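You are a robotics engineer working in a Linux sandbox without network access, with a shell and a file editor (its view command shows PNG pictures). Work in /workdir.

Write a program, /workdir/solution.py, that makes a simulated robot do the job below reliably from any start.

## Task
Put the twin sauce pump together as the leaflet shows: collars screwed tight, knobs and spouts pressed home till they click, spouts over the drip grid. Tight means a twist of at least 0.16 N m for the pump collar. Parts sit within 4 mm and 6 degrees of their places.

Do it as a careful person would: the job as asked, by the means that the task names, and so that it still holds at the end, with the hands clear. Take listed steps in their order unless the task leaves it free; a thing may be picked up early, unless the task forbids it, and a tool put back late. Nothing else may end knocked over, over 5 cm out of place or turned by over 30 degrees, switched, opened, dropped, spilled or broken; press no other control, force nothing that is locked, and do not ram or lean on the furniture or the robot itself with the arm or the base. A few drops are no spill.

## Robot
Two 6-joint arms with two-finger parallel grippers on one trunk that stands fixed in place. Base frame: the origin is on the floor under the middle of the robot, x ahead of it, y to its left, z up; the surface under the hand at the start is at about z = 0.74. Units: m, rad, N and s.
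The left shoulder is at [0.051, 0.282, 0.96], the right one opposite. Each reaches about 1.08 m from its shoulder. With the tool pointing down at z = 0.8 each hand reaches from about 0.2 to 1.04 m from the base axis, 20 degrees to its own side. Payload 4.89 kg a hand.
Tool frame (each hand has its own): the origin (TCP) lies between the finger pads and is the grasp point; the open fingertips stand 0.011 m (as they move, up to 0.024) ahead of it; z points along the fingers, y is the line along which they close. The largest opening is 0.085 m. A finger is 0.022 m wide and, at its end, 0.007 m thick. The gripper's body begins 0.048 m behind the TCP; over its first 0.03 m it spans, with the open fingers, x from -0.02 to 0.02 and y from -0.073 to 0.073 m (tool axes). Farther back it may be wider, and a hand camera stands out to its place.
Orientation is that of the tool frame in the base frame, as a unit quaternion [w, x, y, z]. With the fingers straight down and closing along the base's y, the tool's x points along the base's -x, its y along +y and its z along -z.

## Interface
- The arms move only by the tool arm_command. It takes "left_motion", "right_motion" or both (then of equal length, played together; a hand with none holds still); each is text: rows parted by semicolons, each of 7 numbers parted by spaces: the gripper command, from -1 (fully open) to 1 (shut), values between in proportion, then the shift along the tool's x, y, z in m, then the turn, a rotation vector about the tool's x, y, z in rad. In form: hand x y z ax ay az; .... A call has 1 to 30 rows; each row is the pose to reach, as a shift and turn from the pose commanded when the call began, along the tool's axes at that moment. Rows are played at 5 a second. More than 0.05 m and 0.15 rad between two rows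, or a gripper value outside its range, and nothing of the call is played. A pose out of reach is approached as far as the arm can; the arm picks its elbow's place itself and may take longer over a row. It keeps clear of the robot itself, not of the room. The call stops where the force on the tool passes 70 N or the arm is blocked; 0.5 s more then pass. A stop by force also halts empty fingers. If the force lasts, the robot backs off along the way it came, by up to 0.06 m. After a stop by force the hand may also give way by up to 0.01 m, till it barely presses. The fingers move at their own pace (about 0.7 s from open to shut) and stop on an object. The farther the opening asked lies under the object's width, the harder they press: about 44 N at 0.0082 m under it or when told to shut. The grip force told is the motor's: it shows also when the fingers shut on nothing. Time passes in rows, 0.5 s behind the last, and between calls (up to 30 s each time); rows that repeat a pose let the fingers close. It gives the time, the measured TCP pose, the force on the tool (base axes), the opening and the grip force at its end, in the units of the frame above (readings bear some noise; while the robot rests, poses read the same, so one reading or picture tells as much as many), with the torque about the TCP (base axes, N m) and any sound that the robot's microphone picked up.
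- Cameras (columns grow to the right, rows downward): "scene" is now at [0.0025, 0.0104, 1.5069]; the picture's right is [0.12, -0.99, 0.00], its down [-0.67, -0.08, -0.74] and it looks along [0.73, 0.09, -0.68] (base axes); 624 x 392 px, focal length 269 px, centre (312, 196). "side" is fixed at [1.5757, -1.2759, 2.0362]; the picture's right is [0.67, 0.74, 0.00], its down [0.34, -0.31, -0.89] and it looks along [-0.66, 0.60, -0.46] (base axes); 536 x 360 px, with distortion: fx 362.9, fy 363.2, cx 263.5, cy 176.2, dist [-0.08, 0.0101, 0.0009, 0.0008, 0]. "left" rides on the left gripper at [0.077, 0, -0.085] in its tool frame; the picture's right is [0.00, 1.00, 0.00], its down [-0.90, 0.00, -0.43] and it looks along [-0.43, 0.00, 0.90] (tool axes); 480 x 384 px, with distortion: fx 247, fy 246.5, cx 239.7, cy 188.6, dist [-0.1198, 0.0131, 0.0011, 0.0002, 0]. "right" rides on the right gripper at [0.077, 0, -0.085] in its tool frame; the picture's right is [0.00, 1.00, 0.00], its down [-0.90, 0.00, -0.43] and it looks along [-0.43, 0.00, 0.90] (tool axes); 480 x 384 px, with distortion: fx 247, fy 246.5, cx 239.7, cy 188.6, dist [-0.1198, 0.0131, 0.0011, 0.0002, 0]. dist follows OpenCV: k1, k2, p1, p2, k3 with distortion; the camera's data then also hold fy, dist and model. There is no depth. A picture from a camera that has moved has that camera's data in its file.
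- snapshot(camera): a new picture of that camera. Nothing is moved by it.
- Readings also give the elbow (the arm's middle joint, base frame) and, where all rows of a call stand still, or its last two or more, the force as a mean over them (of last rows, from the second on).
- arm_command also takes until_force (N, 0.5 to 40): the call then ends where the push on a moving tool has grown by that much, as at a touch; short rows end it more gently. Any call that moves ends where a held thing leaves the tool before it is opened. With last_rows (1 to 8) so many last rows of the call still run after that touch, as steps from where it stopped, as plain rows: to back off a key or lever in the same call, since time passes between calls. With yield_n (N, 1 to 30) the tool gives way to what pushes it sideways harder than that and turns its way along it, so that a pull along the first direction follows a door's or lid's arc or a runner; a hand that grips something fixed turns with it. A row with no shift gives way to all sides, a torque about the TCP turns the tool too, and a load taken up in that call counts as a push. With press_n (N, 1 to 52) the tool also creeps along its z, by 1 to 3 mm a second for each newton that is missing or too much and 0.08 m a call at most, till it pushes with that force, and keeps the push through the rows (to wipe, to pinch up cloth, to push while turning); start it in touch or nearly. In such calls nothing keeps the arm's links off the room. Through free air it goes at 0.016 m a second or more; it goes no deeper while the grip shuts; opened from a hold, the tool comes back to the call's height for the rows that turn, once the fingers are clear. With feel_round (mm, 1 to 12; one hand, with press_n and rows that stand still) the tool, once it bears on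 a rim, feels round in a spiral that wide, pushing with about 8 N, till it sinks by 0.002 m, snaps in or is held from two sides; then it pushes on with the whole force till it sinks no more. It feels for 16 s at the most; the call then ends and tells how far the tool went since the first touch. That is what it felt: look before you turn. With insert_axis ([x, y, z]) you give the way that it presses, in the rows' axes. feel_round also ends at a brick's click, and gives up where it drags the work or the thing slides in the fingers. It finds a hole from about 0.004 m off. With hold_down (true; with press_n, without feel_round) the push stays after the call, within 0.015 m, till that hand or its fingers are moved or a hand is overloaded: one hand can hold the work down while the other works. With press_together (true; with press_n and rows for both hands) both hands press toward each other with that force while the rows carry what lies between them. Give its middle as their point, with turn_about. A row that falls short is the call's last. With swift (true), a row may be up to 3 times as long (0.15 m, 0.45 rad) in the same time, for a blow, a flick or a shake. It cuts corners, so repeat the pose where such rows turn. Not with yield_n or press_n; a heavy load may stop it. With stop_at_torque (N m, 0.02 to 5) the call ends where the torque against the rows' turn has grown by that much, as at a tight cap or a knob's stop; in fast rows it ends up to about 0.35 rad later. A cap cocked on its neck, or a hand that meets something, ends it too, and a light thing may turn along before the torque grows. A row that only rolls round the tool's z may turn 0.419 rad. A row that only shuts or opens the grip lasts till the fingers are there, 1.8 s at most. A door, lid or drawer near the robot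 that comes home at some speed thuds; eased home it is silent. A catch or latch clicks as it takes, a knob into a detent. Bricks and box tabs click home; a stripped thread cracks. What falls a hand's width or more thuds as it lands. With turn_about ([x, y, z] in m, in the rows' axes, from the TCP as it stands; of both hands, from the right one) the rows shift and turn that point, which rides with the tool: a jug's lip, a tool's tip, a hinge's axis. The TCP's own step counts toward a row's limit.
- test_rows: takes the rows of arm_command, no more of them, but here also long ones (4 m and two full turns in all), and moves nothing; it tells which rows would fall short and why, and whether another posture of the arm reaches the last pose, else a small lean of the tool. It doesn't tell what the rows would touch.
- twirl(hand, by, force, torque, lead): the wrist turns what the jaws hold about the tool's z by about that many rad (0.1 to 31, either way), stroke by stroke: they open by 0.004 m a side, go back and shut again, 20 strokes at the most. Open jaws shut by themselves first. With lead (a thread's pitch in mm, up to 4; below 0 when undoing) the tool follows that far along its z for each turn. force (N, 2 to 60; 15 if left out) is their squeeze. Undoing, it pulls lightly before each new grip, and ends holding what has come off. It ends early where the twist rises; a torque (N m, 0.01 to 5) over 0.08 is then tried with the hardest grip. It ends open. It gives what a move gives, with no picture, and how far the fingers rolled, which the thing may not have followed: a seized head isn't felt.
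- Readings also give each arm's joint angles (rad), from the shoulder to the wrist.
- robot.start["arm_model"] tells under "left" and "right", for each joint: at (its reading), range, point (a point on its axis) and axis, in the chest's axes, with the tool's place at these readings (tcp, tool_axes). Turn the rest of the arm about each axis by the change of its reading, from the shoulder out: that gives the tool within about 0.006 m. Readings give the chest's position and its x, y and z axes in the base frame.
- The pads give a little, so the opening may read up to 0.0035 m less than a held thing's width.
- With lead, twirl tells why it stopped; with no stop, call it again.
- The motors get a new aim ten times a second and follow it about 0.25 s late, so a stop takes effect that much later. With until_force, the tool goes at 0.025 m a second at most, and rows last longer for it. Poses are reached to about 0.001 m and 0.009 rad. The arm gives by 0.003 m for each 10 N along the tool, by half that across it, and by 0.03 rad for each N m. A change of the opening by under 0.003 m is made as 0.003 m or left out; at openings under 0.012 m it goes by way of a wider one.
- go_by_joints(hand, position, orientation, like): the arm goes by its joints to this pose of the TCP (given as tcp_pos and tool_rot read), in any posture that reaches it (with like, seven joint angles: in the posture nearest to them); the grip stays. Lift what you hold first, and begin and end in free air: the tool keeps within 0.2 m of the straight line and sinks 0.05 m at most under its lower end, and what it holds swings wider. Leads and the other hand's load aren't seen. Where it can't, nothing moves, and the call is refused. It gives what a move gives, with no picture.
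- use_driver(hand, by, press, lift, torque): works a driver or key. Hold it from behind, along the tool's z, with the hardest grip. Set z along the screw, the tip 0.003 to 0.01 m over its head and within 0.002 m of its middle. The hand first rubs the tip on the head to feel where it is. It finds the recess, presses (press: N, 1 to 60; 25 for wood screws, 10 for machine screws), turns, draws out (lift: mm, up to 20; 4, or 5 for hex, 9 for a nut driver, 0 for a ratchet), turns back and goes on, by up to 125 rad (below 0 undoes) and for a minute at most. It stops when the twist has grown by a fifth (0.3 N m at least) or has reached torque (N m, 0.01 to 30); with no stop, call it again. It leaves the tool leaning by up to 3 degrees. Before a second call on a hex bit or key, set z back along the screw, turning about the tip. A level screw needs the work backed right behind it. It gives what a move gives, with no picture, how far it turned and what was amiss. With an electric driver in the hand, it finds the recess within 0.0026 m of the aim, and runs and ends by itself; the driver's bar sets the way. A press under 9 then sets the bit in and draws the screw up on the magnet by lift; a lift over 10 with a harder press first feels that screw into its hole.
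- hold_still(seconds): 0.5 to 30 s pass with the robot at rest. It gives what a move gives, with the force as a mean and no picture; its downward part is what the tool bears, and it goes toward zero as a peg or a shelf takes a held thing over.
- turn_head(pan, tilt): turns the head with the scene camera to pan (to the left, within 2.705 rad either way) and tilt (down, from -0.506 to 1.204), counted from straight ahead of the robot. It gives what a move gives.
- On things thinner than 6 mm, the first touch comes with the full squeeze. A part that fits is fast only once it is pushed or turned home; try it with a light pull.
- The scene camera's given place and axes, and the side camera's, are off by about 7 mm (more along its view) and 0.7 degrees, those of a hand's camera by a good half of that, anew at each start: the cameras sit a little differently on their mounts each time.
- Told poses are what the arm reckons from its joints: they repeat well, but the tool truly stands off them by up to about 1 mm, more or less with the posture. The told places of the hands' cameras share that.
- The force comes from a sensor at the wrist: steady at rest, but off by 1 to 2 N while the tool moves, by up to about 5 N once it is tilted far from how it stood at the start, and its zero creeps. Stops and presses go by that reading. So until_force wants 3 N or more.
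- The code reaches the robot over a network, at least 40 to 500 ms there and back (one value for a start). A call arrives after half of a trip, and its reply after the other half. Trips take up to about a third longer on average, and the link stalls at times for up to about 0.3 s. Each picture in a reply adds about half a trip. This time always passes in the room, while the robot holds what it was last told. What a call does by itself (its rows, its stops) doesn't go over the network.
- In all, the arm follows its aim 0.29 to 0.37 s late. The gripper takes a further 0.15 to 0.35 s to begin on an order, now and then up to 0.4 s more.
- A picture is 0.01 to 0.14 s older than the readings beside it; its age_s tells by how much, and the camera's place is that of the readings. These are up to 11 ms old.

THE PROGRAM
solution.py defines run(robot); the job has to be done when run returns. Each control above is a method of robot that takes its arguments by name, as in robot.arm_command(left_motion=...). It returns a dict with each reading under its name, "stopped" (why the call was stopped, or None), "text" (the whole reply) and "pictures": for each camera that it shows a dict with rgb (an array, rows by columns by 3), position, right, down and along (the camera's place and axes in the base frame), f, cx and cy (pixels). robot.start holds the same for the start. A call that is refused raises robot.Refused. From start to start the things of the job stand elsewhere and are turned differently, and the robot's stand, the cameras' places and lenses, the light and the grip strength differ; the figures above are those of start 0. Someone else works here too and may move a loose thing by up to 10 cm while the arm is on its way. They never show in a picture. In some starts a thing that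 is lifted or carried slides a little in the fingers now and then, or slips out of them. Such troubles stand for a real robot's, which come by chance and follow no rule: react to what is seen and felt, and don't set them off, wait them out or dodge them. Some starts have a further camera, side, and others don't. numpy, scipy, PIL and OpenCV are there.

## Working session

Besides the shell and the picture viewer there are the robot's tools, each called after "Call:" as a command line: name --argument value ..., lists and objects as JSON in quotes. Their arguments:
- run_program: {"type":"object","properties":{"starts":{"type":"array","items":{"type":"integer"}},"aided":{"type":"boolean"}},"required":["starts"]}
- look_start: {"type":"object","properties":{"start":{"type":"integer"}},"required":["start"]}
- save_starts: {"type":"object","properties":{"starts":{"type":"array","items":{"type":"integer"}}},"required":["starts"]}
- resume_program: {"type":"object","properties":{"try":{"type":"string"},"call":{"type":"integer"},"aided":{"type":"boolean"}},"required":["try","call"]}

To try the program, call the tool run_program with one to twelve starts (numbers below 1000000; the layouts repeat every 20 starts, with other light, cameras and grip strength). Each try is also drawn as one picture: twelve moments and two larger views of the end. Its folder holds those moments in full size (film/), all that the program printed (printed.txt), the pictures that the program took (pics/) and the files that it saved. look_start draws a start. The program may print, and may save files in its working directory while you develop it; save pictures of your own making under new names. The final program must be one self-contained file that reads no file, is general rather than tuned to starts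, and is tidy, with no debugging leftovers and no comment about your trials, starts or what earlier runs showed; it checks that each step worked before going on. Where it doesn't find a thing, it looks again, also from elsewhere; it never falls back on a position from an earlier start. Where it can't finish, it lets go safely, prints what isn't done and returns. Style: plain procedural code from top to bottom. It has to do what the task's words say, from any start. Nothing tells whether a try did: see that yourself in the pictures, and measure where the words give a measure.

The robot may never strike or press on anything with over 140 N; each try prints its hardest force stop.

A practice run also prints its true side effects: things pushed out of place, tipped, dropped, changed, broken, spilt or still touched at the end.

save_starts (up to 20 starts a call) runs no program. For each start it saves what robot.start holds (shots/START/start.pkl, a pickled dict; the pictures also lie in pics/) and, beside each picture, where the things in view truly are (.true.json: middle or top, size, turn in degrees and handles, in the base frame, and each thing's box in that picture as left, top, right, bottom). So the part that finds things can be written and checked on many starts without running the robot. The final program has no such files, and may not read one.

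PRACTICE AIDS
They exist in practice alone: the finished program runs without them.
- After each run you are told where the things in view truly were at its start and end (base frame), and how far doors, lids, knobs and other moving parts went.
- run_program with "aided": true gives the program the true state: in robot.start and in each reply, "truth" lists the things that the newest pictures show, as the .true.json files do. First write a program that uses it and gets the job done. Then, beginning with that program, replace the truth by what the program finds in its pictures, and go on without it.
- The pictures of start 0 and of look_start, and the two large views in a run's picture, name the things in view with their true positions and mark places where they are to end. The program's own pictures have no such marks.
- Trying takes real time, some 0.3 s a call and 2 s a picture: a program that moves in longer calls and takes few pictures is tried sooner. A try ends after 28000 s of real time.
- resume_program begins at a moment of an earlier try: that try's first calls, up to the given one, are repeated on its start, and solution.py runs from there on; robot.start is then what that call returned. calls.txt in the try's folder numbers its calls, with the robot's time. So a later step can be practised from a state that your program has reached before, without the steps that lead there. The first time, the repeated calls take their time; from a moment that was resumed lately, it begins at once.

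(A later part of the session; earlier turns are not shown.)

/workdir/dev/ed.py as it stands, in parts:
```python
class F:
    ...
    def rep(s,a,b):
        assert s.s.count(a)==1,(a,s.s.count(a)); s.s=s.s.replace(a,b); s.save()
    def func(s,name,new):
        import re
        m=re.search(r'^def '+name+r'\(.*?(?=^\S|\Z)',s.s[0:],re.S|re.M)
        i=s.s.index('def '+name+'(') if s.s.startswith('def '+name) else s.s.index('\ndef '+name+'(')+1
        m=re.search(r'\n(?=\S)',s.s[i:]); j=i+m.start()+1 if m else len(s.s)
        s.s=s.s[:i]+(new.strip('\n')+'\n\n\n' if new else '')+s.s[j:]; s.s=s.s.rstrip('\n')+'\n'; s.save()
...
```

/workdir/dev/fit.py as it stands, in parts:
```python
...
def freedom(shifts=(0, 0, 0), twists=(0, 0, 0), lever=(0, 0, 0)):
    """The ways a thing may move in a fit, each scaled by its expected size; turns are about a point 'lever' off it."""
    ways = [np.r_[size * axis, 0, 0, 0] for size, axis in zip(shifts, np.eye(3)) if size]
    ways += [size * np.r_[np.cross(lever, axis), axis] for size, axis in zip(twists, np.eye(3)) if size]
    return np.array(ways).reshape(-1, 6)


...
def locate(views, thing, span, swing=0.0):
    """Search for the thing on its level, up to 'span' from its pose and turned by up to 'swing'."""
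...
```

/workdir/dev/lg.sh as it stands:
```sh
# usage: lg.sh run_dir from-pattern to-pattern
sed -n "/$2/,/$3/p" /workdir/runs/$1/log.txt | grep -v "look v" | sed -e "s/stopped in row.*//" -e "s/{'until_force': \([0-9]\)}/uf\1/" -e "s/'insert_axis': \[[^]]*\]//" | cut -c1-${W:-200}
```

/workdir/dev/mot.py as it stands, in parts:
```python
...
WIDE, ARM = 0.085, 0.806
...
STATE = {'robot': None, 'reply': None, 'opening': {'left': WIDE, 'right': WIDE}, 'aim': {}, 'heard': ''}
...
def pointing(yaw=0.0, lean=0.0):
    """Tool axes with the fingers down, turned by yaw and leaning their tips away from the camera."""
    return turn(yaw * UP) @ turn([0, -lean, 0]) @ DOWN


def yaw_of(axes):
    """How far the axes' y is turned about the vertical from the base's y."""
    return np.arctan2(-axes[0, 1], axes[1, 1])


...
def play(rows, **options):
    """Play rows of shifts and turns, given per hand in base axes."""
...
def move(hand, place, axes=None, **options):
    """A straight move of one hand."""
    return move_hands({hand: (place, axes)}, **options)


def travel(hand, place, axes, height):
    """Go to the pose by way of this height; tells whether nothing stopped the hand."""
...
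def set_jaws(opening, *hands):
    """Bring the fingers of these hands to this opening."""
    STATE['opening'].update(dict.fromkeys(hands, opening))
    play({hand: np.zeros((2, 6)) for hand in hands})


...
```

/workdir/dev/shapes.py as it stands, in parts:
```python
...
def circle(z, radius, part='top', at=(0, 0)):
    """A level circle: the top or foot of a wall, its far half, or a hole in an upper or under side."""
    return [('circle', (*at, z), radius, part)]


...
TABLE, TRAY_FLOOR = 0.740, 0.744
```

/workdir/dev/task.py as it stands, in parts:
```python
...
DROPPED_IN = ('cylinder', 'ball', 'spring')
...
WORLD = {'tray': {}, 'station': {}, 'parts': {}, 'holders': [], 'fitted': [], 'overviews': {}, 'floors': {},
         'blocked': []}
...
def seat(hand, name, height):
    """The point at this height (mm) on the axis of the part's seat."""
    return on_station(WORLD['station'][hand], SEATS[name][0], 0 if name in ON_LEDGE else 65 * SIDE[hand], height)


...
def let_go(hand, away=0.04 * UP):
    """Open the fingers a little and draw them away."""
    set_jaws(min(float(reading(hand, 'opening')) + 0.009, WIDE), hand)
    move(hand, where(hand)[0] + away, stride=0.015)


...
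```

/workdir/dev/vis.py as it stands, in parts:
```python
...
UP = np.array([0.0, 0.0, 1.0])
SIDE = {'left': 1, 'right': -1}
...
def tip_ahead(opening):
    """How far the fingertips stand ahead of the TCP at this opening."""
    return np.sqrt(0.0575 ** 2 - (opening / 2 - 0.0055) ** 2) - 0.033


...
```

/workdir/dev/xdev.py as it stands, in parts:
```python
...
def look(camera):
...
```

```bash
cd /workdir; sed -n 420,950p dev/task.py
```

```text
    if name == 'ball':
        known += [dict(shape=socket_edges(), place=seat(own, 'spout', 0), axes=np.eye(3)) for own in SIDE]
    perched = dict(seated_part(hand, name), place=seat(hand, name, SEATS[name][1]))
    points, views = np.r_[obstacles(hand, name), hull_points(perched)], []
    for x, y in ((-0.04, 0), (0.05, 0.11), (0.1, 0), (0.05, -0.11)):
        place = spot + [x, y, 0.145]
        place[1] += SIDE[hand] * max(trespass(hand, place), 0)
        place = clear_of(points, within_reach(hand, place, pointing()), pointing())
        travel(hand, within_reach(hand, place + 0.04 * UP, pointing()), pointing(), CLEAR)
        feel_down(hand, 0.04, 0.005)
        views.append(look(hand))
    free = [view for view in views if not behind_station(hand, view, spot + 0.01 * UP)]
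    return [hide(view, known) for view in free or views]


def attitudes(name):
    """The ways in which the part may have come to lie."""
    yaws, pitches, rolls = ATTITUDES[name]
    return [Rot.from_euler('ZYX', (yaw, pitch, roll), degrees=True).as_matrix()
            for yaw in yaws for pitch in pitches for roll in rolls if name not in ROUND or yaw == 0 or pitch % 180]


def tidy_pose(hand, part):
    """Of the poses in which the part looks the same, the handiest; a slight tilt counts as none."""
    name, axes = part['name'], part['axes']
    if name in ROUND:
        axis = -axes[:, 2] if name in ('spring', 'ring') and axes[:, 2] @ [-0.3, 0, 1] < 0 else axes[:, 2]
        axes = np.eye(3) if name == 'ball' or axis[2] > 0.985 else Rot.align_vectors([axis], [UP])[0].as_matrix()
    elif stands(part):
        axes = axes * [-1, -1, 1] if name != 'spout' and axes[0, 0] < 0 else axes
        axes = turn(yaw_of(axes) * UP) if axes[2, 2] > (0.9995 if name in ON_LEDGE else 0.995) else axes
    tidy = dict(new_part(hand, name, part['place'] + (part['axes'] - axes) @ bounds(part)[0], axes), fallen=True)
    if not stands(tidy):
        points = hull_points(part)
        sunk = max(ground(hand, points).min() - points[:, 2].min(), 0)
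        tidy.update(shape=part['shape'], place=tidy['place'] + sunk * UP)
    return tidy


def text_up(views, sign):
    """The sign, turned the way in which its lettering shows in the upper half."""
    flipped = dict(sign, axes=sign['axes'] * [1, -1, -1], place=2 * middle_of(sign) - sign['place'])
    return max(sign, flipped, key=lambda way: paint_agreement(views, dict(way, paint=[('busy', LETTERING)])))


def search_part(hand, name, handled, delivered):
    """Look for a part that is not where it was. Once handled, it may lie anywhere and in any way."""
    STATE['opening'][hand] = WIDE
    last = middle_of(WORLD['parts'][hand, name])
    if not handled:
        upright = new_part(hand, name, np.r_[last[:2], TRAY_FLOOR], WORLD['tray'][hand]['axes'])
        moved = locate(look_round(hand, name, on_ground(hand, last)), upright, 0.15, swing_of(name, 0.3))
        if moved['score'] > (0.2 if np.linalg.norm(middle_of(moved) - last) < 0.015 else 0.33):
            return moved
    now, (first, latest) = overview(hand), WORLD['overviews'][hand]
    places = changed_spots(hand, name, latest, now, CLEAR)
    places.insert(1, on_ground(hand, last))
    places.insert(0 if delivered and name in MADE_FAST else len(places), seat(hand, name, SEATS[name][2]))
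    places += changed_spots(hand, name, first, now, TRAY_FLOOR + 0.015)
    tried, best = [], {'score': 0.12}
    while places:
        spot = places.pop(0)
        if any(np.linalg.norm(spot - other) < 0.012 for other in tried):
            continue
        tried.append(spot)
        views = look_round(hand, name, spot)
        found = locate_freely(views, fallen_part(hand, name), attitudes(name), spot)
        if np.linalg.norm(middle_of(found) - last) > 0.015:
            found['score'] *= novelty(hand, found, now)
        if found['score'] > best['score']:
            best = text_up(views, found) if name == 'sign' else found
            sure = best['score'] > 0.26 and not WORLD['blocked']
            places = [np.r_[middle_of(best)[:2], spot[2]]] + ([] if sure else places)
    return tidy_pose(hand, best) if best['score'] > 0.17 else None


# ---------------------------------------------------------------- Taking a part

def upright_grips(hand, part):
    """Ways to take a standing part as it goes into its seat: fingertip point, spin, lean, width and cost."""
    name = part['name']
    (x, y, z), width = GRIPS[name]
    for spin in np.arange(-7, 8) * 0.225 if name in ROUND else [0]:
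        ways = []
        for lean in np.arange(0.2 if name in ON_LEDGE else 0, 0.71, 0.05):
            tips = part['place'] + part['axes'] @ [x, y, max(z, 2 + 11 * np.sin(lean))] * MM
            if stretch(hand, tips + 0.07 * UP, part['axes'] @ pointing(spin, lean)) < ARM:
                ways.append((tips, spin, lean, width * MM, 0.005 * lean + 0.004 * bool(ways)))
        yield from ways[::4]


def lying_grips(hand, part):
    """Ways to take a lying part from above, best so that it stands once the hand is turned level."""
    height, across = WAISTS.get(part['name'], (0, []))
    waist, floor = part['place'] + height * MM * part['axes'][:, 2], hull_points(part)[:, 2].min()
    first = np.arctan2(part['axes'][2, 1], part['axes'][2, 0]) if part['name'] in ROUND else 0
    for spin, width in across:
        for lean in np.arange(-20, 37) / 10:
            axes = part['axes'] @ pointing(first + spin, lean)
            corner = 0.011 * abs(axes[2, 0]) + (width / 2 + 12) * MM * abs(axes[2, 1])
            depth = min(waist[2] - corner - floor + 0.001, 0.012)
            handy = axes[2, 2] < -0.87 and abs(yaw_of(axes)) < 2.6
            if handy and depth > 0 and stretch(hand, waist + 0.05 * UP, axes) < ARM:
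                cost = 0.004 * np.arccos(-axes[2, 2]) - 0.3 * depth
                cost += 0.01 * (not 0 <= lean <= LEVEL) + 0.005 * (lean < 0)
                yield waist + depth * axes[:, 2], first + spin, lean, width * MM, cost


def plan_grip(hand, part):
    """The grip that takes the part with the most room to spare; one that has already failed counts less."""
    points, plans = obstacles(hand, part['name']), []
    for tips, spin, lean, width, cost in upright_grips(hand, part) if stands(part) else lying_grips(hand, part):
        axes = part['axes'] @ pointing(spin, lean)
        place = tips - tip_ahead(width) * axes[:, 2]
        cost += 0.001 * abs(yaw_of(axes) - yaw_of(aimed(hand)))
        cost += 0.01 * sum(np.trace(axes.T @ grip['axes']) > 2.9 and np.linalg.norm(tips - grip['tips']) < 0.01
                           for grip in WORLD['blocked'])
        for room in (0.018, 0.01):
            merit = min(clearance(place, axes, width + room, points), 0.004) + 0.2 * room - cost
            plans.append(dict(place=place, axes=axes, tips=tips, spin=spin, lean=lean, width=width,
                              opening=width + room, merit=merit))
    if not plans or trespass(hand, part['place']) > 0:
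        raise Stuck(f"the {hand} {part['name']} lies where the hand cannot take it")
    return max(plans, key=lambda plan: plan['merit'])


def spot_part(hand, name):
    """Fit the part in a new picture; tells whether it is still where it was."""
    last = WORLD['parts'][hand, name]
    part = locate([look(hand)], last, 0.008, swing_of(name, 0.04))
    if name == 'spout' and stands(last):
        # From above, a spout shows too thin to better its pose.
        aside = (part['place'] - last['place']) @ last['axes'][:, 1]
        return 'fallen' in last or (part['score'] > 0.18 and abs(aside) < 0.005)
    if part['score'] < 0.18 or np.linalg.norm(part['place'] - last['place']) > 0.006:
        return 'fallen' in last
    WORLD['parts'][hand, name] = part
    return True


def holds(hand, grip):
    """Whether the fingers stand as far apart as the part is wide."""
    return abs(reading(hand, 'opening') - grip['width']) < min(0.004, 0.6 * grip['width'])


def approach(hand, name):
    """Bring the fingers over the part, looking at it on the way down; tells whether it is still there."""
    grip = plan_grip(hand, WORLD['parts'][hand, name])
    above = np.r_[grip['place'][:2], max(grip['place'][2] + 0.035, TRAY_FLOOR + 0.13)]
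    STATE['opening'][hand] = WIDE
    travel(hand, clear_of(obstacles(hand, name), above, grip['axes']), grip['axes'], CLEAR)
    if not spot_part(hand, name):
        return False
    grip = plan_grip(hand, WORLD['parts'][hand, name])
    STATE['opening'][hand] = grip['opening']
    move(hand, np.r_[grip['place'][:2], where(hand)[0][2]], grip['axes'], rest=3)
    gap = where(hand)[0][2] - hull_points(WORLD['parts'][hand, name])[:, 2].max()
    return gap < 0.07 or (not feel_down(hand, gap - 0.05, 0.005) and spot_part(hand, name))


def take(hand, name):
    """Pick the part up. Returns it with its pose in the tool's frame and whether it is ready to go in, or None."""
    if not approach(hand, name):
        return None
    part = WORLD['parts'][hand, name]
    grip = plan_grip(hand, part)
    move(hand, np.r_[grip['place'][:2], where(hand)[0][2]], grip['axes'])
    move(hand, grip['place'], stride=0.005, until_force=5)
    if where(hand)[0][2] < grip['place'][2] + (0.003 if stands(part) else 0.35 * grip['width']):
        set_jaws(max(grip['width'] - 0.014, 0), hand)
    if not holds(hand, grip):
        set_jaws(grip['opening'], hand)
        WORLD['blocked'].append(grip)
        return None
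    here, axes = where(hand)
    local = (part['place'] - here) @ axes
    local[1] = (part['place'] - grip['tips']) @ axes[:, 1]
    move(hand, here + 0.055 * (part['axes'][:, 2] if stands(part) else UP), stride=0.012)
    ready = bool(stands(part) and (name != 'collar' or grip['lean'] == 0))
    return dict(part, place=local, axes=axes.T @ part['axes'], grip=grip, ready=ready)


# ---------------------------------------------------------------- Setting a part in

def in_hand(hand, held):
    """The held part in the base frame."""
    here, axes = where(hand)
    return dict(held, place=here + axes @ held['place'], axes=axes @ held['axes'])


def hold_as(hand, held, part):
    """Note that the held part truly hangs in this pose."""
    here, axes = where(hand)
    held.update(place=(part['place'] - here) @ axes, axes=axes.T @ part['axes'])


def foot_height(hand, held):
    """How high the held part's foot is over the table, in mm."""
    return (in_hand(hand, held)['place'][2] - TABLE) / MM


def tool_over_seat(hand, held, height):
    """The tool's pose that holds the part upright over its seat, with its foot at this height (mm)."""
    axes = WORLD['station'][hand]['axes'] @ turn(-held['grip']['spin'] * UP) @ held['axes'].T
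    return seat(hand, held['name'], height) - axes @ held['place'], axes


def check_grip(hand, view, held):
    """See whether the part has slid down in the fingers, and take that into account."""
    part = in_hand(hand, held)
    guess = dict(part, place=part['place'] - 0.005 * UP, free=freedom((0.0005, 0.0005, 0.002)))
    seen = best_fit([view], spots([view], guess, [(freedom((0, 0, 0.001))[0], 7)], 3))
    slide = part['place'][2] - seen['place'][2]
    if seen['score'] > 0.28 and slide > 0.003:
        hold_as(hand, held, dict(part, place=part['place'] - slide * UP))


def check_spout(hand, held):
    """The spout is edge-on to the hand that holds it, so the other hand looks how it hangs over its socket."""
    other, side = OTHER[hand], SIDE[hand]
    travel(other, on_station(WORLD['station'][other], -50, -60 * side, 300), pointing(1.2 * side, 0.35), 1.0)
    view = look(other)
    park(other)
    socket = dict(shape=socket_edges(), paint=[], place=on_station(refit_station(other, view), SOCKET, 65 * side, 0),
                  axes=np.eye(3), free=freedom((0.002, 0, 0.001)))
    offset = best_fit([view], [socket])['place'] - seat(hand, 'spout', 0)
    part, lever = in_hand(hand, held), -0.065 * UP
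    guess = dict(shape=SPOUT_RISER + (SPOUT_ARCH if held['ready'] else []), paint=[], axes=part['axes'],
                 place=part['place'] + offset - 0.007 * UP, free=freedom((0.003, 0, 0.003), (0, 0.05, 0), lever))
    ways = list(zip(freedom((0.001, 0, 0.0015), (0, 0.025, 0), lever), (8, 9, 12)))
    seen = best_fit([view], spots([view], guess, ways, 6))
    if seen['score'] > 0.2:
        hold_as(hand, held, dict(seen, place=seen['place'] - offset))


def carry(hand, held):
    """Carry the held part up and level with its seat, then in from the side; from near the station, high over it."""
    place, axes = tool_over_seat(hand, held, SEATS[held['name']][1] + 25)
    across = WORLD['station'][hand]['axes'][:, 1]
    aside = across @ (where(hand)[0] - place)
    if held['name'] not in ON_LEDGE and aside * SIDE[hand] < 0.12:
        travel(hand, place, axes, tool_over_seat(hand, held, 240)[0][2])
    elif travel(hand, place + aside * across, axes, place[2]):
        move(hand, place)


def lower_in(hand, held, spiral):
    """Lower the held part into its seat, feeling round for the way in at each rim it meets; tells whether it is in."""
    name = held['name']
    _, entry, rest, _ = SEATS[name]
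    lowest, deep_enough = rest - (0 if name in DROPPED_IN else 4), rest + LEEWAY.get(name, 8.5)
    move(hand, *tool_over_seat(hand, held, entry + 25))
    if not move(hand, *tool_over_seat(hand, held, entry + 10), stride=0.005, until_force=5)['stopped']:
        settle(hand, seat(hand, name, entry + 10), held['place'])
        feel_down(hand, (entry + 10 - lowest) * MM)
    rim = np.inf
    while deep_enough < foot_height(hand, held) < rim - 3 and holds(hand, held['grip']):
        rim = foot_height(hand, held)
        press(hand, 8, feel_round=spiral)
        if foot_height(hand, held) > deep_enough:
            feel_down(hand, (foot_height(hand, held) - lowest) * MM)
    if foot_height(hand, held) < deep_enough and holds(hand, held['grip']):
        return True
    shift(hand, (entry + 25 - foot_height(hand, held)) * MM * UP)
    return False


def let_go(hand, away=0.04 * UP):
    """Open the fingers a little and draw them away."""
    set_jaws(min(float(reading(hand, 'opening')) + 0.009, WIDE), hand)
    move(hand, where(hand)[0] + away, stride=0.015)


def put_back(hand, held):
    """Put the part down where it was taken from, if the hand still holds it."""
    if holds(hand, held['grip']):
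        travel(hand, held['grip']['place'] + 0.05 * UP, held['grip']['axes'], CLEAR + 0.06)
        feel_down(hand, 0.05)
        let_go(hand)


def set_in(hand, held):
    """Carry the held part over its seat and lower it in; tells whether it is there. If not, it is put back."""
    name = held['name']
    if holds(hand, held['grip']):
        carry(hand, held)
    for spiral in (4, 7, 10):
        if not holds(hand, held['grip']):
            return False
        view = look(hand)
        if name not in ON_LEDGE:
            station = refit_station(hand, hide(view, [in_hand(hand, held)]))
            if station['score'] < 0.18:
                put_back(hand, held)
                bring_station_near(WORLD['station'][hand]['place'])
                return False
            WORLD['station'][hand] = station
        if name == 'spout':
            check_spout(hand, held)
        elif name not in ('ball', 'spring'):
            check_grip(hand, view, held)
        if lower_in(hand, held, spiral):
            return True
    put_back(hand, held)
    return False


def set_down(hand, held):
    """Stand the held part on the station's top, a spout in its socket, so that it can be taken anew."""
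    station, lean = WORLD['station'][hand], held['grip']['lean']
    yaw, turning_place = yaw_of(station['axes']), on_station(station, -40, 0, 285)
    axes = pointing(yaw, min(lean, LEVEL)) if lean >= 0 else pointing(1.3 * SIDE[hand])
    travel(hand, turning_place, pointing(yaw), turning_place[2])
    move(hand, turning_place, axes)
    if held['name'] == 'spout' and 0 < lean <= LEVEL:
        move(hand, *tool_over_seat(hand, held, SEATS['spout'][1] + 25))
        check_spout(hand, held)
        down = any(holds(hand, held['grip']) and lower_in(hand, held, spiral) for spiral in (5, 8, 12))
    else:
        corners = hull_points(in_hand(hand, held))
        foot = np.r_[(corners.min(0) + corners.max(0))[:2] / 2, corners[:, 2].min()]
        move(hand, where(hand)[0] + on_station(station, 8, 0, 160) - foot, stride=0.02)
        down = holds(hand, held['grip']) and feel_down(hand, 0.04)
    if down:
        WORLD['parts'][hand, held['name']] = in_hand(hand, held)
        let_go(hand, -0.045 * axes[:, 2])
    move(hand, np.r_[where(hand)[0][:2], turning_place[2]])
    move(hand, turning_place, pointing(yaw))
    put_back(hand, held)


# ---------------------------------------------------------------- Making a part fast and checking it

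def clicked():
    """Whether a click has been heard since the part was taken."""
    return 'snap' in STATE['heard']


def press_home(hand, forces):
    """Press harder and harder till the part clicks; tells whether it has."""
    for force in forces:
        if not clicked():
            press(hand, force)
    press(hand, 2)
    return clicked()


def press_knob(hand):
    """Press the knob home with the tips of the shut fingers."""
    STATE['opening'][hand] = 0.012
    top = seat(hand, 'knob', SEATS['knob'][2] + 24)
    move(hand, top + (0.012 + tip_ahead(0.012)) * UP, pointing(), rest=4)
    home = feel_down(hand, 0.024) and press_home(hand, (25, 35, 44, 52))
    shift(hand, 0.025 * UP)
    return home


def press_spout(hand, held):
    """Press the spout home, with a new grip if it has slid in the fingers."""
    axes = WORLD['station'][hand]['axes']
    place = seat(hand, 'spout', SEATS['spout'][2]) + axes @ GRIPS['spout'][0] * MM + tip_ahead(0.012) * UP
    if np.linalg.norm(place - where(hand)[0]) > 0.006 and not clicked():
        set_jaws(0.024, hand)
        move(hand, place, pointing(yaw_of(axes)), stride=0.005, until_force=5)
        set_jaws(0, hand)
    return holds(hand, held['grip']) and press_home(hand, (14, 20, 27, 35, 42))


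def nudge_pan(hand):
    """The pan rests on the rim of its frame: push it from the front and from both ends, so that it drops in."""
    STATE['opening'][hand] = WIDE
    for start, end in (((LEDGE - 37, 0), (LEDGE - 26.5, 0)), ((LEDGE + 10, -63), (LEDGE + 10, -55.4)),
                       ((LEDGE + 10, 63), (LEDGE + 10, 55.4))):
        move(hand, *fingertips_at(hand, *start, 55), rest=2)
        if not move(hand, *fingertips_at(hand, *start, 28), stride=0.005, until_force=5)['stopped']:
            move(hand, *fingertips_at(hand, *end, 28), stride=0.001, until_force=4)
            move(hand, *fingertips_at(hand, *start, 28), stride=0.005)
        move(hand, *fingertips_at(hand, *start, 55))


def regrip_collar(hand, held):
    """Take the collar anew where it sits on its neck and ease it onto the thread; tells whether it is held."""
    width = held['grip']['width']
    place = seat(hand, 'collar', SEATS['collar'][2] + GRIPS['collar'][0][2]) + tip_ahead(width) * UP
    set_jaws(WIDE, hand)
    travel(hand, place + 0.025 * UP, pointing(), place[2] + 0.025)
    if not move(hand, place, stride=0.005, until_force=5)['stopped']:
        set_jaws(width - 0.014, hand)
    if holds(hand, held['grip']):
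        press(hand, 8, feel_round=3)
    return holds(hand, held['grip'])


def screw_collar(hand, held):
    """Turn the collar down its two turns of thread till the twist tells that it is tight."""
    rolled = 0
    for _ in range(4):
        reply = call('twirl', hand=hand, by=16, force=20, torque=0.25, lead=3)
        STATE['aim'].pop(hand, None)
        STATE['opening'][hand] = float(reading(hand, 'opening'))
        rolled += reply['fingers rolled']
        if 'rose to the torque' in (reply['stopped'] or '') and rolled > 8:
            return
        if not regrip_collar(hand, held):
            break
    raise Stuck(f'the {hand} collar does not get tight')


def seen_in_bore(hand, name):
    """Look down the cylinder: the ball shows as a disc on its floor, and the spring hides the floor's edge."""
    axes = pointing(yaw_of(WORLD['station'][hand]['axes']) + SIDE[hand])
    travel(hand, seat(hand, name, 185) - 0.077 * axes[:, 0], axes, TABLE + 0.185)
    view = look(hand)
    bottom = dict(paint=[], place=seat(hand, name, 68), axes=np.eye(3), free=freedom((0.002, 0.002, 0)))
    floor = locate([view], dict(bottom, shape=circle(0, 15.3)), 0.005)['score']
    if name == 'spring':
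        return floor < 0.82 * WORLD['floors'][hand]
    WORLD['floors'][hand] = floor
    if name == 'ball':
        return locate([view], dict(bottom, shape=circle(9, 9.4)), 0.008)['score'] > 0.33
    return floor > 0.42


def seated(hand, name):
    """Look whether the part sits in its place."""
    STATE['opening'][hand] = WIDE
    if name in DROPPED_IN:
        return seen_in_bore(hand, name)
    station, part = WORLD['station'][hand], seated_part(hand, name)
    if name in ON_LEDGE:
        travel(hand, on_station(station, -115, 0, 125), pointing(yaw_of(station['axes']), 0.3), 0)
    else:
        axes = pointing(-1.0 * SIDE[hand])
        travel(hand, seat(hand, name, 245) + 0.02 * axes[:, 0], axes, TABLE + 0.245)
    if name == 'plunger':
        part.update(shape=wall(45, 93, 5.9) + circle(95, 4.9), paint=[])
    part['free'] = freedom((0.002, 0.002, 0.001), (0.02, 0.02, swing_of(name, 0.03)))
    return locate([look(hand)], part, 0.003)['score'] > 0.25


def in_place(hand, part):
    """Whether a part that a search has found stands in its seat."""
    home = seated_part(hand, part['name'])
    return np.linalg.norm(part['place'] - home['place']) < 0.004 and part['axes'][2, 2] > 0.997


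def finish(hand, held):
    """Make the part fast where the leaflet says so and let go; tells whether it is home."""
    name = held['name']
    if name == 'collar':
        screw_collar(hand, held)
    fast = name != 'spout' or press_spout(hand, held)
    let_go(hand)
    if name == 'pan':
        nudge_pan(hand)
    if name == 'knob':
        return press_knob(hand)
    return fast if name in MADE_FAST else seated(hand, name)


def fell_in(hand, name):
    """Whether a part that has left the fingers over its seat has gone in by itself."""
    if name in MADE_FAST + ON_LEDGE or np.linalg.norm((where(hand)[0] - seat(hand, name, 0))[:2]) > 0.07:
        return False
    travel(hand, seat(hand, name, 255), pointing(), CLEAR)
    return seated(hand, name)


# ---------------------------------------------------------------- The whole job

def fit_part(hand, name):
    """Fetch one part and fit it; one that has been moved, has fallen or sits askew is searched for and taken again."""
    view = overview(hand)
    WORLD['overviews'][hand] = WORLD['overviews'].get(hand, [view])[0], view
    handled, WORLD['blocked'] = False, []
    for _ in range(8):
        held = take(hand, name)
        STATE['heard'], handled = '', handled or held is not None
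        delivered = held is not None and held['ready'] and set_in(hand, held)
        if delivered and finish(hand, held):
            return
        if held is None:
            shift(hand, 0.04 * UP)
        elif not held['ready']:
            set_down(hand, held)
        elif not delivered and fell_in(hand, name):
            return
        part = search_part(hand, name, handled, delivered)
        # A part that was let go in its seat and shows nowhere else has sunk in out of sight.
        if delivered and name not in MADE_FAST and (part is None or in_place(hand, part)):
            return
        if part is None:
            raise Stuck(f'the {hand} {name} is not to be found')
        WORLD['parts'][hand, name] = part
    raise Stuck(f'the {hand} {name} could not be brought to its place')


def assemble():
    """Find everything, draw the station near and fit the parts in the leaflet's order."""
    find_trays()
    for hand in SIDE:
        survey(hand)
    bring_station_near(gap_between_trays() + [0.13, 0, 0])
    for hand, name in STEPS:
        fit_part(hand, name)
        del WORLD['parts'][hand, name]
        WORLD['fitted'].append((hand, name))
        park(hand)


def clear_away():
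    """Set down what a hand may still hold, bring the hands clear and leave the station where it stood."""
    for hand in WORLD['tray']:
        if reading(hand, 'finger_force') > 10 and reading(hand, 'opening') > 0.001:
            feel_down(hand, 0.3, 0.01)
            let_go(hand)
        park(hand)
    if len(WORLD['station']) == 2:
        push_station_back('right')


def run(robot):
    """Do the job, clear away even if it cannot be finished, and tell what is left to do."""
    STATE.update(robot=robot, reply=robot.start)
    for stage in (assemble, clear_away):
        try:
            stage()
        except (Stuck, robot.Refused) as trouble:
            print(f'Stopped: {trouble}.')
    left_to_do = [f'{hand} {name}' for hand, name in STEPS if (hand, name) not in WORLD['fitted']]
    print('Not fitted: ' + ', '.join(left_to_do) if left_to_do else 'All parts are fitted.')
```

```bash
cd /workdir; cat dev/mot.py; cat dev/xdev.py
```

```text
# ---------------------------------------------------------------- Moving the hands

# The tool's axes with the fingers down, the widest opening, and the longest stretch that is asked of an arm.
DOWN = np.diag([-1.0, 1.0, -1.0])
WIDE, ARM = 0.085, 0.806
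# The robot and its last reply, the opening and the tool axes last asked of each hand, and the sounds heard.
STATE = {'robot': None, 'reply': None, 'opening': {'left': WIDE, 'right': WIDE}, 'aim': {}, 'heard': ''}


def call(control, **arguments):
    """Call one of the robot's controls, and note its readings and what it has heard."""
    reply = STATE['reply'] = getattr(STATE['robot'], control)(**arguments)
    STATE['heard'] += ''.join(line for line in reply['text'].splitlines() if line.startswith('heard'))
    return reply


def look(camera):
    """A new view from this camera."""
    return make_view(STATE['robot'].snapshot(camera=camera)['pictures'][camera], camera, STATE['reply'])


def reading(hand, name):
    """One of the hand's last readings."""
    return np.array(STATE['reply'][hand + '_' + name])


def where(hand):
    """The TCP's place and the tool's axes as last measured."""
    return tool_pose(STATE['reply'], hand)


def aimed(hand):
    """The tool axes last commanded; the measured ones where a stop or a press has shifted them."""
    measured = where(hand)[1]
    if hand not in STATE['aim'] or Rot.from_matrix(STATE['aim'][hand].T @ measured).magnitude() > 0.012:
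        STATE['aim'][hand] = measured
    return STATE['aim'][hand]


def pointing(yaw=0.0, lean=0.0):
    """Tool axes with the fingers down, turned by yaw and leaning their tips away from the camera."""
    return turn(yaw * UP) @ turn([0, -lean, 0]) @ DOWN


def yaw_of(axes):
    """How far the axes' y is turned about the vertical from the base's y."""
    return np.arctan2(-axes[0, 1], axes[1, 1])


def stretch(hand, place, axes):
    """Distance from shoulder to wrist that this tool pose needs; the arm is straight at 0.817 m."""
    start = STATE['robot'].start
    wrist = place - 0.242 * axes[:, 2] - (np.array(start['arm_model'][hand]['point'][0]) + start['chest position'])
    out = np.sqrt(max(wrist[0] ** 2 + wrist[1] ** 2 - 0.127 ** 2, 1e-6))
    heading = np.arctan2(wrist[1], wrist[0]) + SIDE[hand] * np.arctan2(0.127, out)
    ahead = np.array([np.cos(heading), np.sin(heading), 0])
    link = np.cross(axes[:, 2], np.cross(UP, ahead))
    link /= np.linalg.norm(link)
    return np.hypot(out - 0.1 * link @ ahead, wrist[2] - 0.1 * link[2])


def within_reach(hand, place, axes):
    """The place, or one nearer to the robot where the arm is too short for it."""
    for _ in range(30):
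        place = place - [0.01 * (stretch(hand, place, axes) > ARM), 0, 0]
    return place


def play(rows, **options):
    """Play rows of shifts and turns, given per hand in base axes."""
    motions, aims = {}, {}
    for hand, steps in rows.items():
        axes, steps = aimed(hand), np.array(steps, float)
        grip = np.clip(1 - 2 * STATE['opening'][hand] / WIDE, -1, 1)
        local = np.c_[steps[:, :3] @ axes, steps[:, 3:] @ axes]
        motions[hand + '_motion'] = '; '.join(' '.join(f'{value:.5f}' for value in (grip, *row)) for row in local)
        aims[hand] = turn(steps[-1, 3:]) @ axes
    reply = call('arm_command', **motions, **options)
    for hand, axes in aims.items():
        turned = np.any(np.abs(np.array(rows[hand])[:, 3:]) > 0.01)
        STATE['aim'][hand] = where(hand)[1] if reply['stopped'] and turned else axes
    return reply


def move_hands(goals, stride=0.035, rest=0, **options):
    """Straight moves that start and end softly; goals holds a place and axes (None: as they are) per hand."""
    for _ in range(6):
        ways, count = {}, 1
        for hand, (place, axes) in goals.items():
            way = place - where(hand)[0]
            twist = np.zeros(3) if axes is None else Rot.from_matrix(axes @ aimed(hand).T).as_rotvec()
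            ways[hand] = np.r_[way, twist]
            count = int(np.ceil(max(count, np.linalg.norm(way) / stride, np.linalg.norm(twist) / 0.13)))
        paces = np.ones(count) if count < 3 else np.r_[0.35, 0.7, np.ones(count - 2), 0.7, 0.35]
        shares = np.r_[np.cumsum(paces) / paces.sum(), np.ones(rest)]
        reply = play({hand: shares[:30, None] * way for hand, way in ways.items()}, **options)
        if len(shares) <= 30 or reply['stopped']:
            break
    return reply


def move(hand, place, axes=None, **options):
    """A straight move of one hand."""
    return move_hands({hand: (place, axes)}, **options)


def travel(hand, place, axes, height):
    """Go to the pose by way of this height; tells whether nothing stopped the hand."""
    for corner, facing in ((where(hand)[0], aimed(hand)), (place, axes)):
        corner = within_reach(hand, np.r_[corner[:2], max(height, corner[2])], facing)
        needed = min(np.linalg.norm(corner - where(hand)[0]), np.linalg.norm(corner - place)) > 0.003
        if needed and move(hand, corner, facing)['stopped']:
            return False
    return not move(hand, place, axes)['stopped']


def shift(hand, by, stride=0.01, **options):
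    """Shift the commanded pose, whatever pushes on the tool."""
    count = int(np.clip(np.ceil(np.linalg.norm(by) / stride), 1, 30))
    return play({hand: np.arange(1, count + 1)[:, None] / count * np.r_[by, 0, 0, 0]}, **options)


def settle(hand, goal, point):
    """Take out what is left of the arm's error, for a point that rides with the tool."""
    for gain in (1, 0.9, 0.7, 0.6, 0.6):
        here, axes = where(hand)
        miss = goal - here - axes @ point
        if np.linalg.norm(miss * [1, 1, 0.4]) < 0.0003:
            break
        shift(hand, gain * miss)


def set_jaws(opening, *hands):
    """Bring the fingers of these hands to this opening."""
    STATE['opening'].update(dict.fromkeys(hands, opening))
    play({hand: np.zeros((2, 6)) for hand in hands})


def feel_down(hand, by, stride=0.004):
    """Lower the tool gently; tells whether it has touched something."""
    return bool(shift(hand, -by * UP, stride=stride, until_force=5)['stopped'])


def press(hand, force, **options):
    """Push straight down with this force."""
    axes = aimed(hand)
    lean = {'insert_axis': (-UP @ axes).tolist()} if axes[2, 2] > -0.999 else {}
    play({hand: np.zeros((6, 6))}, press_n=force, **lean, **options)


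# ---- dev logging
import pickle, re, time, traceback, os
N = [0]; CALLS = [0]; LOG = open('log.txt', 'w'); TRUTH = [None]
def log(*a): print(*a, file=LOG, flush=True)
def rv(R): return np.round(np.degrees(Rot.from_matrix(R).as_rotvec()), 1)
def mm(p): return np.round(np.asarray(p) / MM, 1)
def slim(): return {k: v for k, v in WORLD.items() if k != 'overviews'}
def look(camera):
    reply = STATE['robot'].snapshot(camera=camera)
    N[0] += 1; CALLS[0] += 1
    pic = dict(reply['pictures'][camera])
    pic['rgb'] = cv2.imencode('.png', pic['rgb'])[1]
    pickle.dump(dict(pic=pic, cam=camera, mount={k: v.copy() for k, v in MOUNT.items()}, truth=reply.get('truth'), world=slim(), r={k: v for k, v in STATE['reply'].items() if k not in ('pictures', 'truth')}), open(f'v{N[0]:03d}.pkl', 'wb'))
    TRUTH[0] = reply.get('truth')
    log(f'   look v{N[0]:03d}', camera, 'call', CALLS[0])
    return make_view(reply['pictures'][camera], camera, STATE['reply'])
def truth_near(name, place):
    c = [t for t in TRUTH[0] or [] if name in t['name'].split()]
    if not c: return ''
    t = min(c, key=lambda t: np.linalg.norm(np.array(t['centre']) - place))
    return f"| true {t['centre']} yaw {t['yaw']} tilt {t['tilt']} z {t['foot_top_z']}"
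_call = call
def call(control, **a):
    r = _call(control, **a); CALLS[0] += 1
    extra = [l for l in r['text'].split('\n') if not re.match(r'(time_s|left|right|chest|head |stopped|stops so)', l)]
    hands = [h for h in SIDE if h + '_motion' in a or a.get('hand') == h]
    opts = {k: v for k, v in a.items() if 'motion' not in k}
    if 'left the tool' in (r['stopped'] or ''): print('SLIP call', CALLS[0], [mm(r[h + '_tcp_pos']) for h in hands], r['stopped'][:30])
    if r['stopped'] or extra or opts:
        for h in hands:
            log('    ', CALLS[0], h, opts, mm(r[h + '_tcp_pos']), 'F', r[h + '_force'], 'o', r[h + '_opening'], 'g', r[h + '_finger_force'], (r['stopped'] or '')[:110], extra or '')
    return r
def wrap(name, after=None, before=None):
    f = globals()[name]
    def g(*a, **k):
        if before: before(*a, **k)
        out = f(*a, **k)
        if after: after(out, *a, **k)
        return out
    globals()[name] = g
def desc(t): return f"{mm(t['place'])} {rv(t['axes'])} s {t.get('score', 0):.2f} m {t['match']:.2f} n {t['count']}"
wrap('locate', lambda t, views, thing, span, *a: None if QUIET[0] else log('    locate', t.get('name', 'station' if len(t['shape']) > 6 else 'tray'), span, desc(t), truth_near(t.get('name', 'station'), t['place'])))
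QUIET = [0]
wrap('calibrate', lambda ok, hand, v: (QUIET.__setitem__(0, 0), log('mount', hand, ok, mm(MOUNT[hand]))), lambda *a: QUIET.__setitem__(0, 1))
def save_state(hand, name):
    log('STEP', hand, name, 'call', CALLS[0], 't', STATE['reply']['time_s'])
    pickle.dump(dict(world=slim(), mount=MOUNT, state={k: STATE[k] for k in ('opening', 'aim', 'heard')}, calls=CALLS[0]), open(f'state_{hand}_{name}.pk', 'wb'))
wrap('fit_part', None, save_state)
wrap('push_station_back', None, lambda hand: save_state('push', 'back'))
wrap('take', lambda held, hand, name: log('  take', None if held is None else f"{mm(held['place'])} o {reading(hand, 'opening')} {rv(aimed(hand) @ DOWN)}"))
def _ha(hand, held, part):
    p = in_hand(hand, held); d = mm(part['place'] - p['place']); r = rv(part['axes'] @ p['axes'].T)
    log('  hold_as', d, r, f"s {part.get('score', 0):.2f}", truth_near(held['name'], p['place']))
    if held['name'] != 'spout' or abs(d[2]) > 4: print('slide', hand, held['name'], d)
wrap('hold_as', None, _ha)
def tilt(t): return round(np.degrees(np.arccos(np.clip(t['axes'][2, 2], -1, 1))))
wrap('locate_freely', lambda t, views, thing, att, spot: log('    FREE', t['name'], 'spot', mm(spot), len(views), 'mid', mm(t['place'] + t['axes'] @ bounds(t)[0]), 'tilt', tilt(t), f"s {t['score']:.2f} n {t['count']}", truth_near(t['name'], t['place'])))
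wrap('changed_spots', lambda s, *a: log('    CHANGED', [mm(p).tolist() for p in s]))
wrap('plan_grip', lambda g, hand, part: log('    plan', mm(g['tips']), 'yaw', round(yaw_of(g['axes']), 2), 'lean', round(g['lean'], 2), 'slant', round(np.arccos(min(1, -g['axes'][2, 2])), 2), 'merit', mm(g['merit'])) if 'fallen' in part else None)
wrap('set_down', None, lambda hand, held: log('  SETDOWN', round(held['grip']['lean'], 2)))
wrap('put_back', None, lambda hand, held: holds(hand, held['grip']) and (log('  PUTBACK'), print('put back', hand, held['name'])))
wrap('overview', lambda v, hand: log('  overview'))
wrap('foot_height', lambda z, hand, held: log('      foot', mm((in_hand(hand, held)['place'] - WORLD['station'][hand]['place']) @ WORLD['station'][hand]['axes'])) if LAST.get('c') != CALLS[0] and not LAST.update(c=CALLS[0]) else None)
LAST = {}
wrap('seated', lambda ok, hand, name: (log('  SEATED', hand, name, ok), ok or PROBE[0] or print('not seated', hand, name)))
PROBE = [0]
wrap('working_place', lambda p: log('goal', mm(p)))
wrap('search_part', None, lambda hand, name, handled, delivered: (log('  SEARCH', hand, name, handled), print('search', hand, name)))
wrap('novelty', lambda n, *a: log('    NOVELTY', round(float(n), 2)))
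_run = run
def run(robot):
    try:
        _run(robot)
    except Exception:
        traceback.print_exc(file=LOG); print(traceback.format_exc()[-600:])
    log('END', CALLS[0], STATE['reply']['time_s'])
```

Call:
resume_program --try "040_start141" --call 182

```text
start 141: the program ran to its end; ended at 539 s after 78 calls; force stops 0; side effects: none; picture: runs/041_start141/film.png
truly, at the start (base frame, m): sauce pump station middle [0.92, 0.049, 0.815], turned -93.0 degrees; pump cylinder middle [0.91, 0.44, 0.788], turned -90.0 degrees; pump spring middle [0.83, 0.44, 0.766], turned -90.0 degrees; pump plunger middle [0.91, 0.355, 0.791], turned -90.0 degrees; portion ring middle [0.75, 0.44, 0.751], turned -90.0 degrees; ketchup sign middle [0.75, 0.27, 0.765], turned -90.0 degrees; pump cylinder middle [0.91, -0.173, 0.788], turned -91.0 degrees; valve ball middle [0.75, -0.257, 0.753], turned -91.0 degrees; pump spring middle [0.83, -0.173, 0.766], turned -91.0 degrees; pump plunger middle [0.91, -0.258, 0.791], turned -91.0 degrees; portion ring middle [0.75, -0.172, 0.751], turned -91.0 degrees; mustard sign middle [0.749, -0.342, 0.765], turned -91.0 degrees; drip pan middle [0.685, 0.355, 0.754], turned -90.0 degrees; drip grid middle [0.685, -0.256, 0.76], turned -91.0 degrees; pump collar middle [0.83, 0.355, 0.752], turned -90.0 degrees; red pump knob middle [0.807, 0.27, 0.756], turned -90.0 degrees
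truly, at the end (base frame, m): sauce pump station middle [0.74, 0.048, 0.815], turned -91.0 degrees; pump cylinder middle [0.791, 0.112, 0.848], turned -92.0 degrees; valve ball middle [0.791, 0.112, 0.816], turned -66.0 degrees; pump spring middle [0.83, 0.44, 0.766], turned -90.0 degrees; pump plunger middle [0.91, 0.355, 0.791], turned -90.0 degrees; portion ring middle [0.75, 0.44, 0.751], turned -90.0 degrees; ketchup sign middle [0.75, 0.27, 0.765], turned -90.0 degrees; pump cylinder middle [0.787, -0.018, 0.848], turned -92.0 degrees; pump spring middle [0.83, -0.172, 0.766], turned -91.0 degrees; pump plunger middle [0.91, -0.258, 0.791], turned -91.0 degrees; portion ring middle [0.75, -0.172, 0.751], turned -91.0 degrees; mustard sign middle [0.749, -0.342, 0.765], turned -91.0 degrees; drip pan middle [0.671, 0.05, 0.764], turned -91.0 degrees; drip grid middle [0.672, 0.05, 0.774], turned -92.0 degrees; pump collar middle [0.83, 0.355, 0.752], turned -90.0 degrees; red pump knob middle [0.807, 0.27, 0.756], turned -90.0 degrees
left ball [-5.5 -1.6] 0.46 floor [790.3 113.5]
  jiggle 0.0015 0.0445 [0.8, -3.6, 4.0] None
left ball [-0.1 -0.1] 0.59 floor [790.3 114.2]
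right ball [ 5.5 -1.1] 0.47 floor [787.1 -18.8]
  jiggle 0.0015 0.0445 [1.0, 0.1, 0.3] None
right ball [0.  0.2] 0.6 floor [787.1 -18.9]
Not fitted: left spring, right spring, left plunger, right plunger, left collar, right collar, left ring, right ring, left knob, right knob, left sign, right sign, left spout, right spout
```

```bash
cd /workdir/dev; cat ed.py; cat > e1.py <<'EOF'
from ed import F
t = F('task.py')
t.func('seen_in_bore', '''def look_down_bore(hand):
    """Fit the floor's edge and the ball's outline in a picture taken down the cylinder."""
    STATE['opening'][hand] = WIDE
    axes = pointing(yaw_of(WORLD['station'][hand]['axes']) + SIDE[hand])
    travel(hand, seat(hand, 'ball', 185) - 0.077 * axes[:, 0], axes, TABLE + 0.185)
    views = [look(hand)]
    bottom = dict(paint=[], place=seat(hand, 'ball', 68), axes=np.eye(3), free=freedom((0.002, 0.002, 0)))
    floor = locate(views, dict(bottom, shape=circle(0, 15.3)), 0.005)
    return floor, locate(views, dict(bottom, shape=circle(9, 9.4)), 0.008)


def shake_cylinder(hand, way):
    """Take the cylinder by its flange and give it a short shake, so that the ball rolls into its valve hole."""
    STATE['opening'][hand] = 0.06
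    place = seat(hand, 'cylinder', 147.5) + tip_ahead(0.044) * UP
    travel(hand, place + 0.02 * UP, pointing(), TABLE + 0.2)
    if not move(hand, place, stride=0.005, until_force=5)['stopped']:
        set_jaws(0.04, hand)
        play({hand: np.outer((0.5, 1, -1, -1, 0, 0), np.r_[way, 0, 0, 0])})
    let_go(hand)


def seen_in_bore(hand, name):
    """Look down the cylinder: the ball shows as a disc amid its floor, and the spring hides the floor's edge."""
    floor, ball = look_down_bore(hand)
    if name == 'spring':
        return floor['score'] < 0.82 * WORLD['floors'][hand]
    for stroke in (0.0015, 0.002, 0.003):
        off = ball['place'] - floor['place']
        if name == 'ball' and ball['score'] > 0.33 and np.linalg.norm(off) > 0.003:
            shake_cylinder(hand, stroke * off / np.linalg.norm(off))
            floor, ball = look_down_bore(hand)
    WORLD['floors'][hand] = floor['score']
    return ball['score'] > 0.33 if name == 'ball' else floor['score'] > 0.42
''')
t.rep('''    """Look whether the part sits in its place."""
    STATE['opening'][hand] = WIDE
    if name in DROPPED_IN:
        return seen_in_bore(hand, name)
''', '''    """Look whether the part sits in its place."""
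    if name in DROPPED_IN:
        return seen_in_bore(hand, name)
    STATE['opening'][hand] = WIDE
''')
EOF
cp task.py ../bak/task_w10_a.py; python3 e1.py; grep -n "def seen_in_bore" -A16 task.py | head -40; W=200 sh lg.sh 040_start136 "STEP left spout" "STEP right spout" 2>/dev/null | head -50
```

```text
class F:
    def __init__(s,n): s.n=n; s.s=open('/workdir/dev/'+n).read()
    def rep(s,a,b):
        assert s.s.count(a)==1,(a,s.s.count(a)); s.s=s.s.replace(a,b); s.save()
    def func(s,name,new):
        import re
        m=re.search(r'^def '+name+r'\(.*?(?=^\S|\Z)',s.s[0:],re.S|re.M)
        i=s.s.index('def '+name+'(') if s.s.startswith('def '+name) else s.s.index('\ndef '+name+'(')+1
        m=re.search(r'\n(?=\S)',s.s[i:]); j=i+m.start()+1 if m else len(s.s)
        s.s=s.s[:i]+(new.strip('\n')+'\n\n\n' if new else '')+s.s[j:]; s.s=s.s.rstrip('\n')+'\n'; s.save()
    def save(s): open('/workdir/dev/'+s.n,'w').write(s.s)
850:def seen_in_bore(hand, name):
851-    """Look down the cylinder: the ball shows as a disc amid its floor, and the spring hides the floor's edge."""
852-    floor, ball = look_down_bore(hand)
853-    if name == 'spring':
854-        return floor['score'] < 0.82 * WORLD['floors'][hand]
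855-    for stroke in (0.0015, 0.002, 0.003):
856-        off = ball['place'] - floor['place']
857-        if name == 'ball' and ball['score'] > 0.33 and np.linalg.norm(off) > 0.003:
858-            shake_cylinder(hand, stroke * off / np.linalg.norm(off))
859-            floor, ball = look_down_bore(hand)
860-    WORLD['floors'][hand] = floor['score']
861-    return ball['score'] > 0.33 if name == 'ball' else floor['score'] > 0.42
862-
863-
864-def seated(hand, name):
865-    """Look whether the part sits in its place."""
866-    if name in DROPPED_IN:
STEP left spout call 607 t 1183.0
  overview
    locate spout 0.008 [918.8 272.9 744. ] [0.  0.  1.9] s 0.31 m 0.31 n 90 
     616 left uf5 [912.7 273.8 825.3] F [0.0, -0.2, -0.9] o 0.0295 g 0.2  
  take [-6.4 -0.1 81.4] o 0.0121 [0.  0.  0.7]
    locate station 0.004 [739.3  50.4 740.3] [0.  0.  1.7] s 0.55 m 0.55 n 340 
    locate station 0.004 [738.9  50.1 740.6] [0.  0.  1.7] s 0.43 m 0.43 n 517 
  hold_as [3.  0.  0.3] [ 0.  -1.5  0. ] s 0.48 
     627 left uf5 [723.  114.5 982.3] F [0.3, -0.1, -1.6] o 0.0121 g 44.5  
     631 left uf5 [723.3 115.3 969.9] F [0.5, -0.5, -2.2] o 0.0121 g 45.0 
      foot [ -8.   65.5 148.2]
     632 left {'press_n': 8, 'feel_round': 4} [724.2 116.8 956.2] F [0.1, 1.0, 7.2] o 0.0121 g 44.5  ['the left tool went since the first touch: [0.0015, 0.0012, -0.0012]']
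      foot [ -6.7  67.7 134.6]
     633 left {'press_n': 14} [724.6 116.3 956. ] F [-1.5, 1.1, 13.5] o 0.0121 g 44.5  
     634 left {'press_n': 20} [722.8 115.3 954.5] F [-6.7, -1.0, 16.5] o 0.0121 g 44.7  ['heard: snap']
     635 left {'press_n': 2} [722.8 115.3 954.5] F [-6.3, -2.0, 2.0] o 0.0121 g 45.0  
STEP right spout call 638 t 1255.6
```

```bash
cd /workdir; ls runs/040_start136 | grep -v "^v[0-9]" | head -40; sed -n '630,638p' runs/040_start136/calls.txt | cut -c1-420; cat dev/g49.py
```

```text
calls.txt
film
film.png
log.txt
pics
printed.txt
solution.py
state_left_ball.pk
state_left_collar.pk
state_left_cylinder.pk
state_left_knob.pk
state_left_pan.pk
state_left_plunger.pk
state_left_ring.pk
state_left_sign.pk
state_left_spout.pk
state_left_spring.pk
state_push_back.pk
state_right_ball.pk
state_right_collar.pk
state_right_cylinder.pk
state_right_grid.pk
state_right_knob.pk
state_right_plunger.pk
state_right_ring.pk
state_right_sign.pk
state_right_spout.pk
state_right_spring.pk
630 1222.3 s arm_command
631 1224.0 s arm_command
632 1242.2 s arm_command
633 1244.1 s arm_command
634 1246.1 s arm_command
635 1248.1 s arm_command
636 1250.0 s arm_command
637 1251.8 s arm_command
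638 1255.6 s arm_command
exec(open('lib.py').read())
ims=[]
for d in sorted(glob.glob('/workdir/runs/040_*')+glob.glob('/workdir/runs/038_*')):
    L=open(d+'/log.txt').read().split('\n')
    n=[int(l.split()[1][1:]) for l in L if 'look v' in l][-2:]
    V=[lv(k,d) for k in n]; WORLD.update(V[-1]['D']['world'])
    m=[l for l in L if 'locate station' in l][-1]; a=re.findall(r'\[([^\]]*)\]',m)
    st=dict(WORLD['station']['right'],place=np.array(a[0].split(),float)*MM,axes=turn(np.radians(np.array(a[1].split(),float))))
    WORLD['station']={'left':st,'right':st}; out=[];F=[]
    for h in SIDE:
        p=seated_part(h,'spout'); p['free']=freedom((0.0007,0.0007,0.0007),(0,0,0.1))
        f=best_fit(V,spots(V,p,[(freedom((0.001,0,0))[0],0),(freedom((0,0,0),(0,0,0.02))[0],10)],3)); F.append(f)
        out.append(f"{h} yaw {np.degrees(yaw_of(f['axes'])-yaw_of(st['axes'])):5.1f} dz {(f['place']-p['place'])[2]/MM:4.1f} s {f['score']:.2f}")
    print(d[-3:],*out,flush=True)
    if d[-3:] in('136','124','137','128'): ims+=[overlay(V[1],F,size=400)]
grid(ims,4)
```

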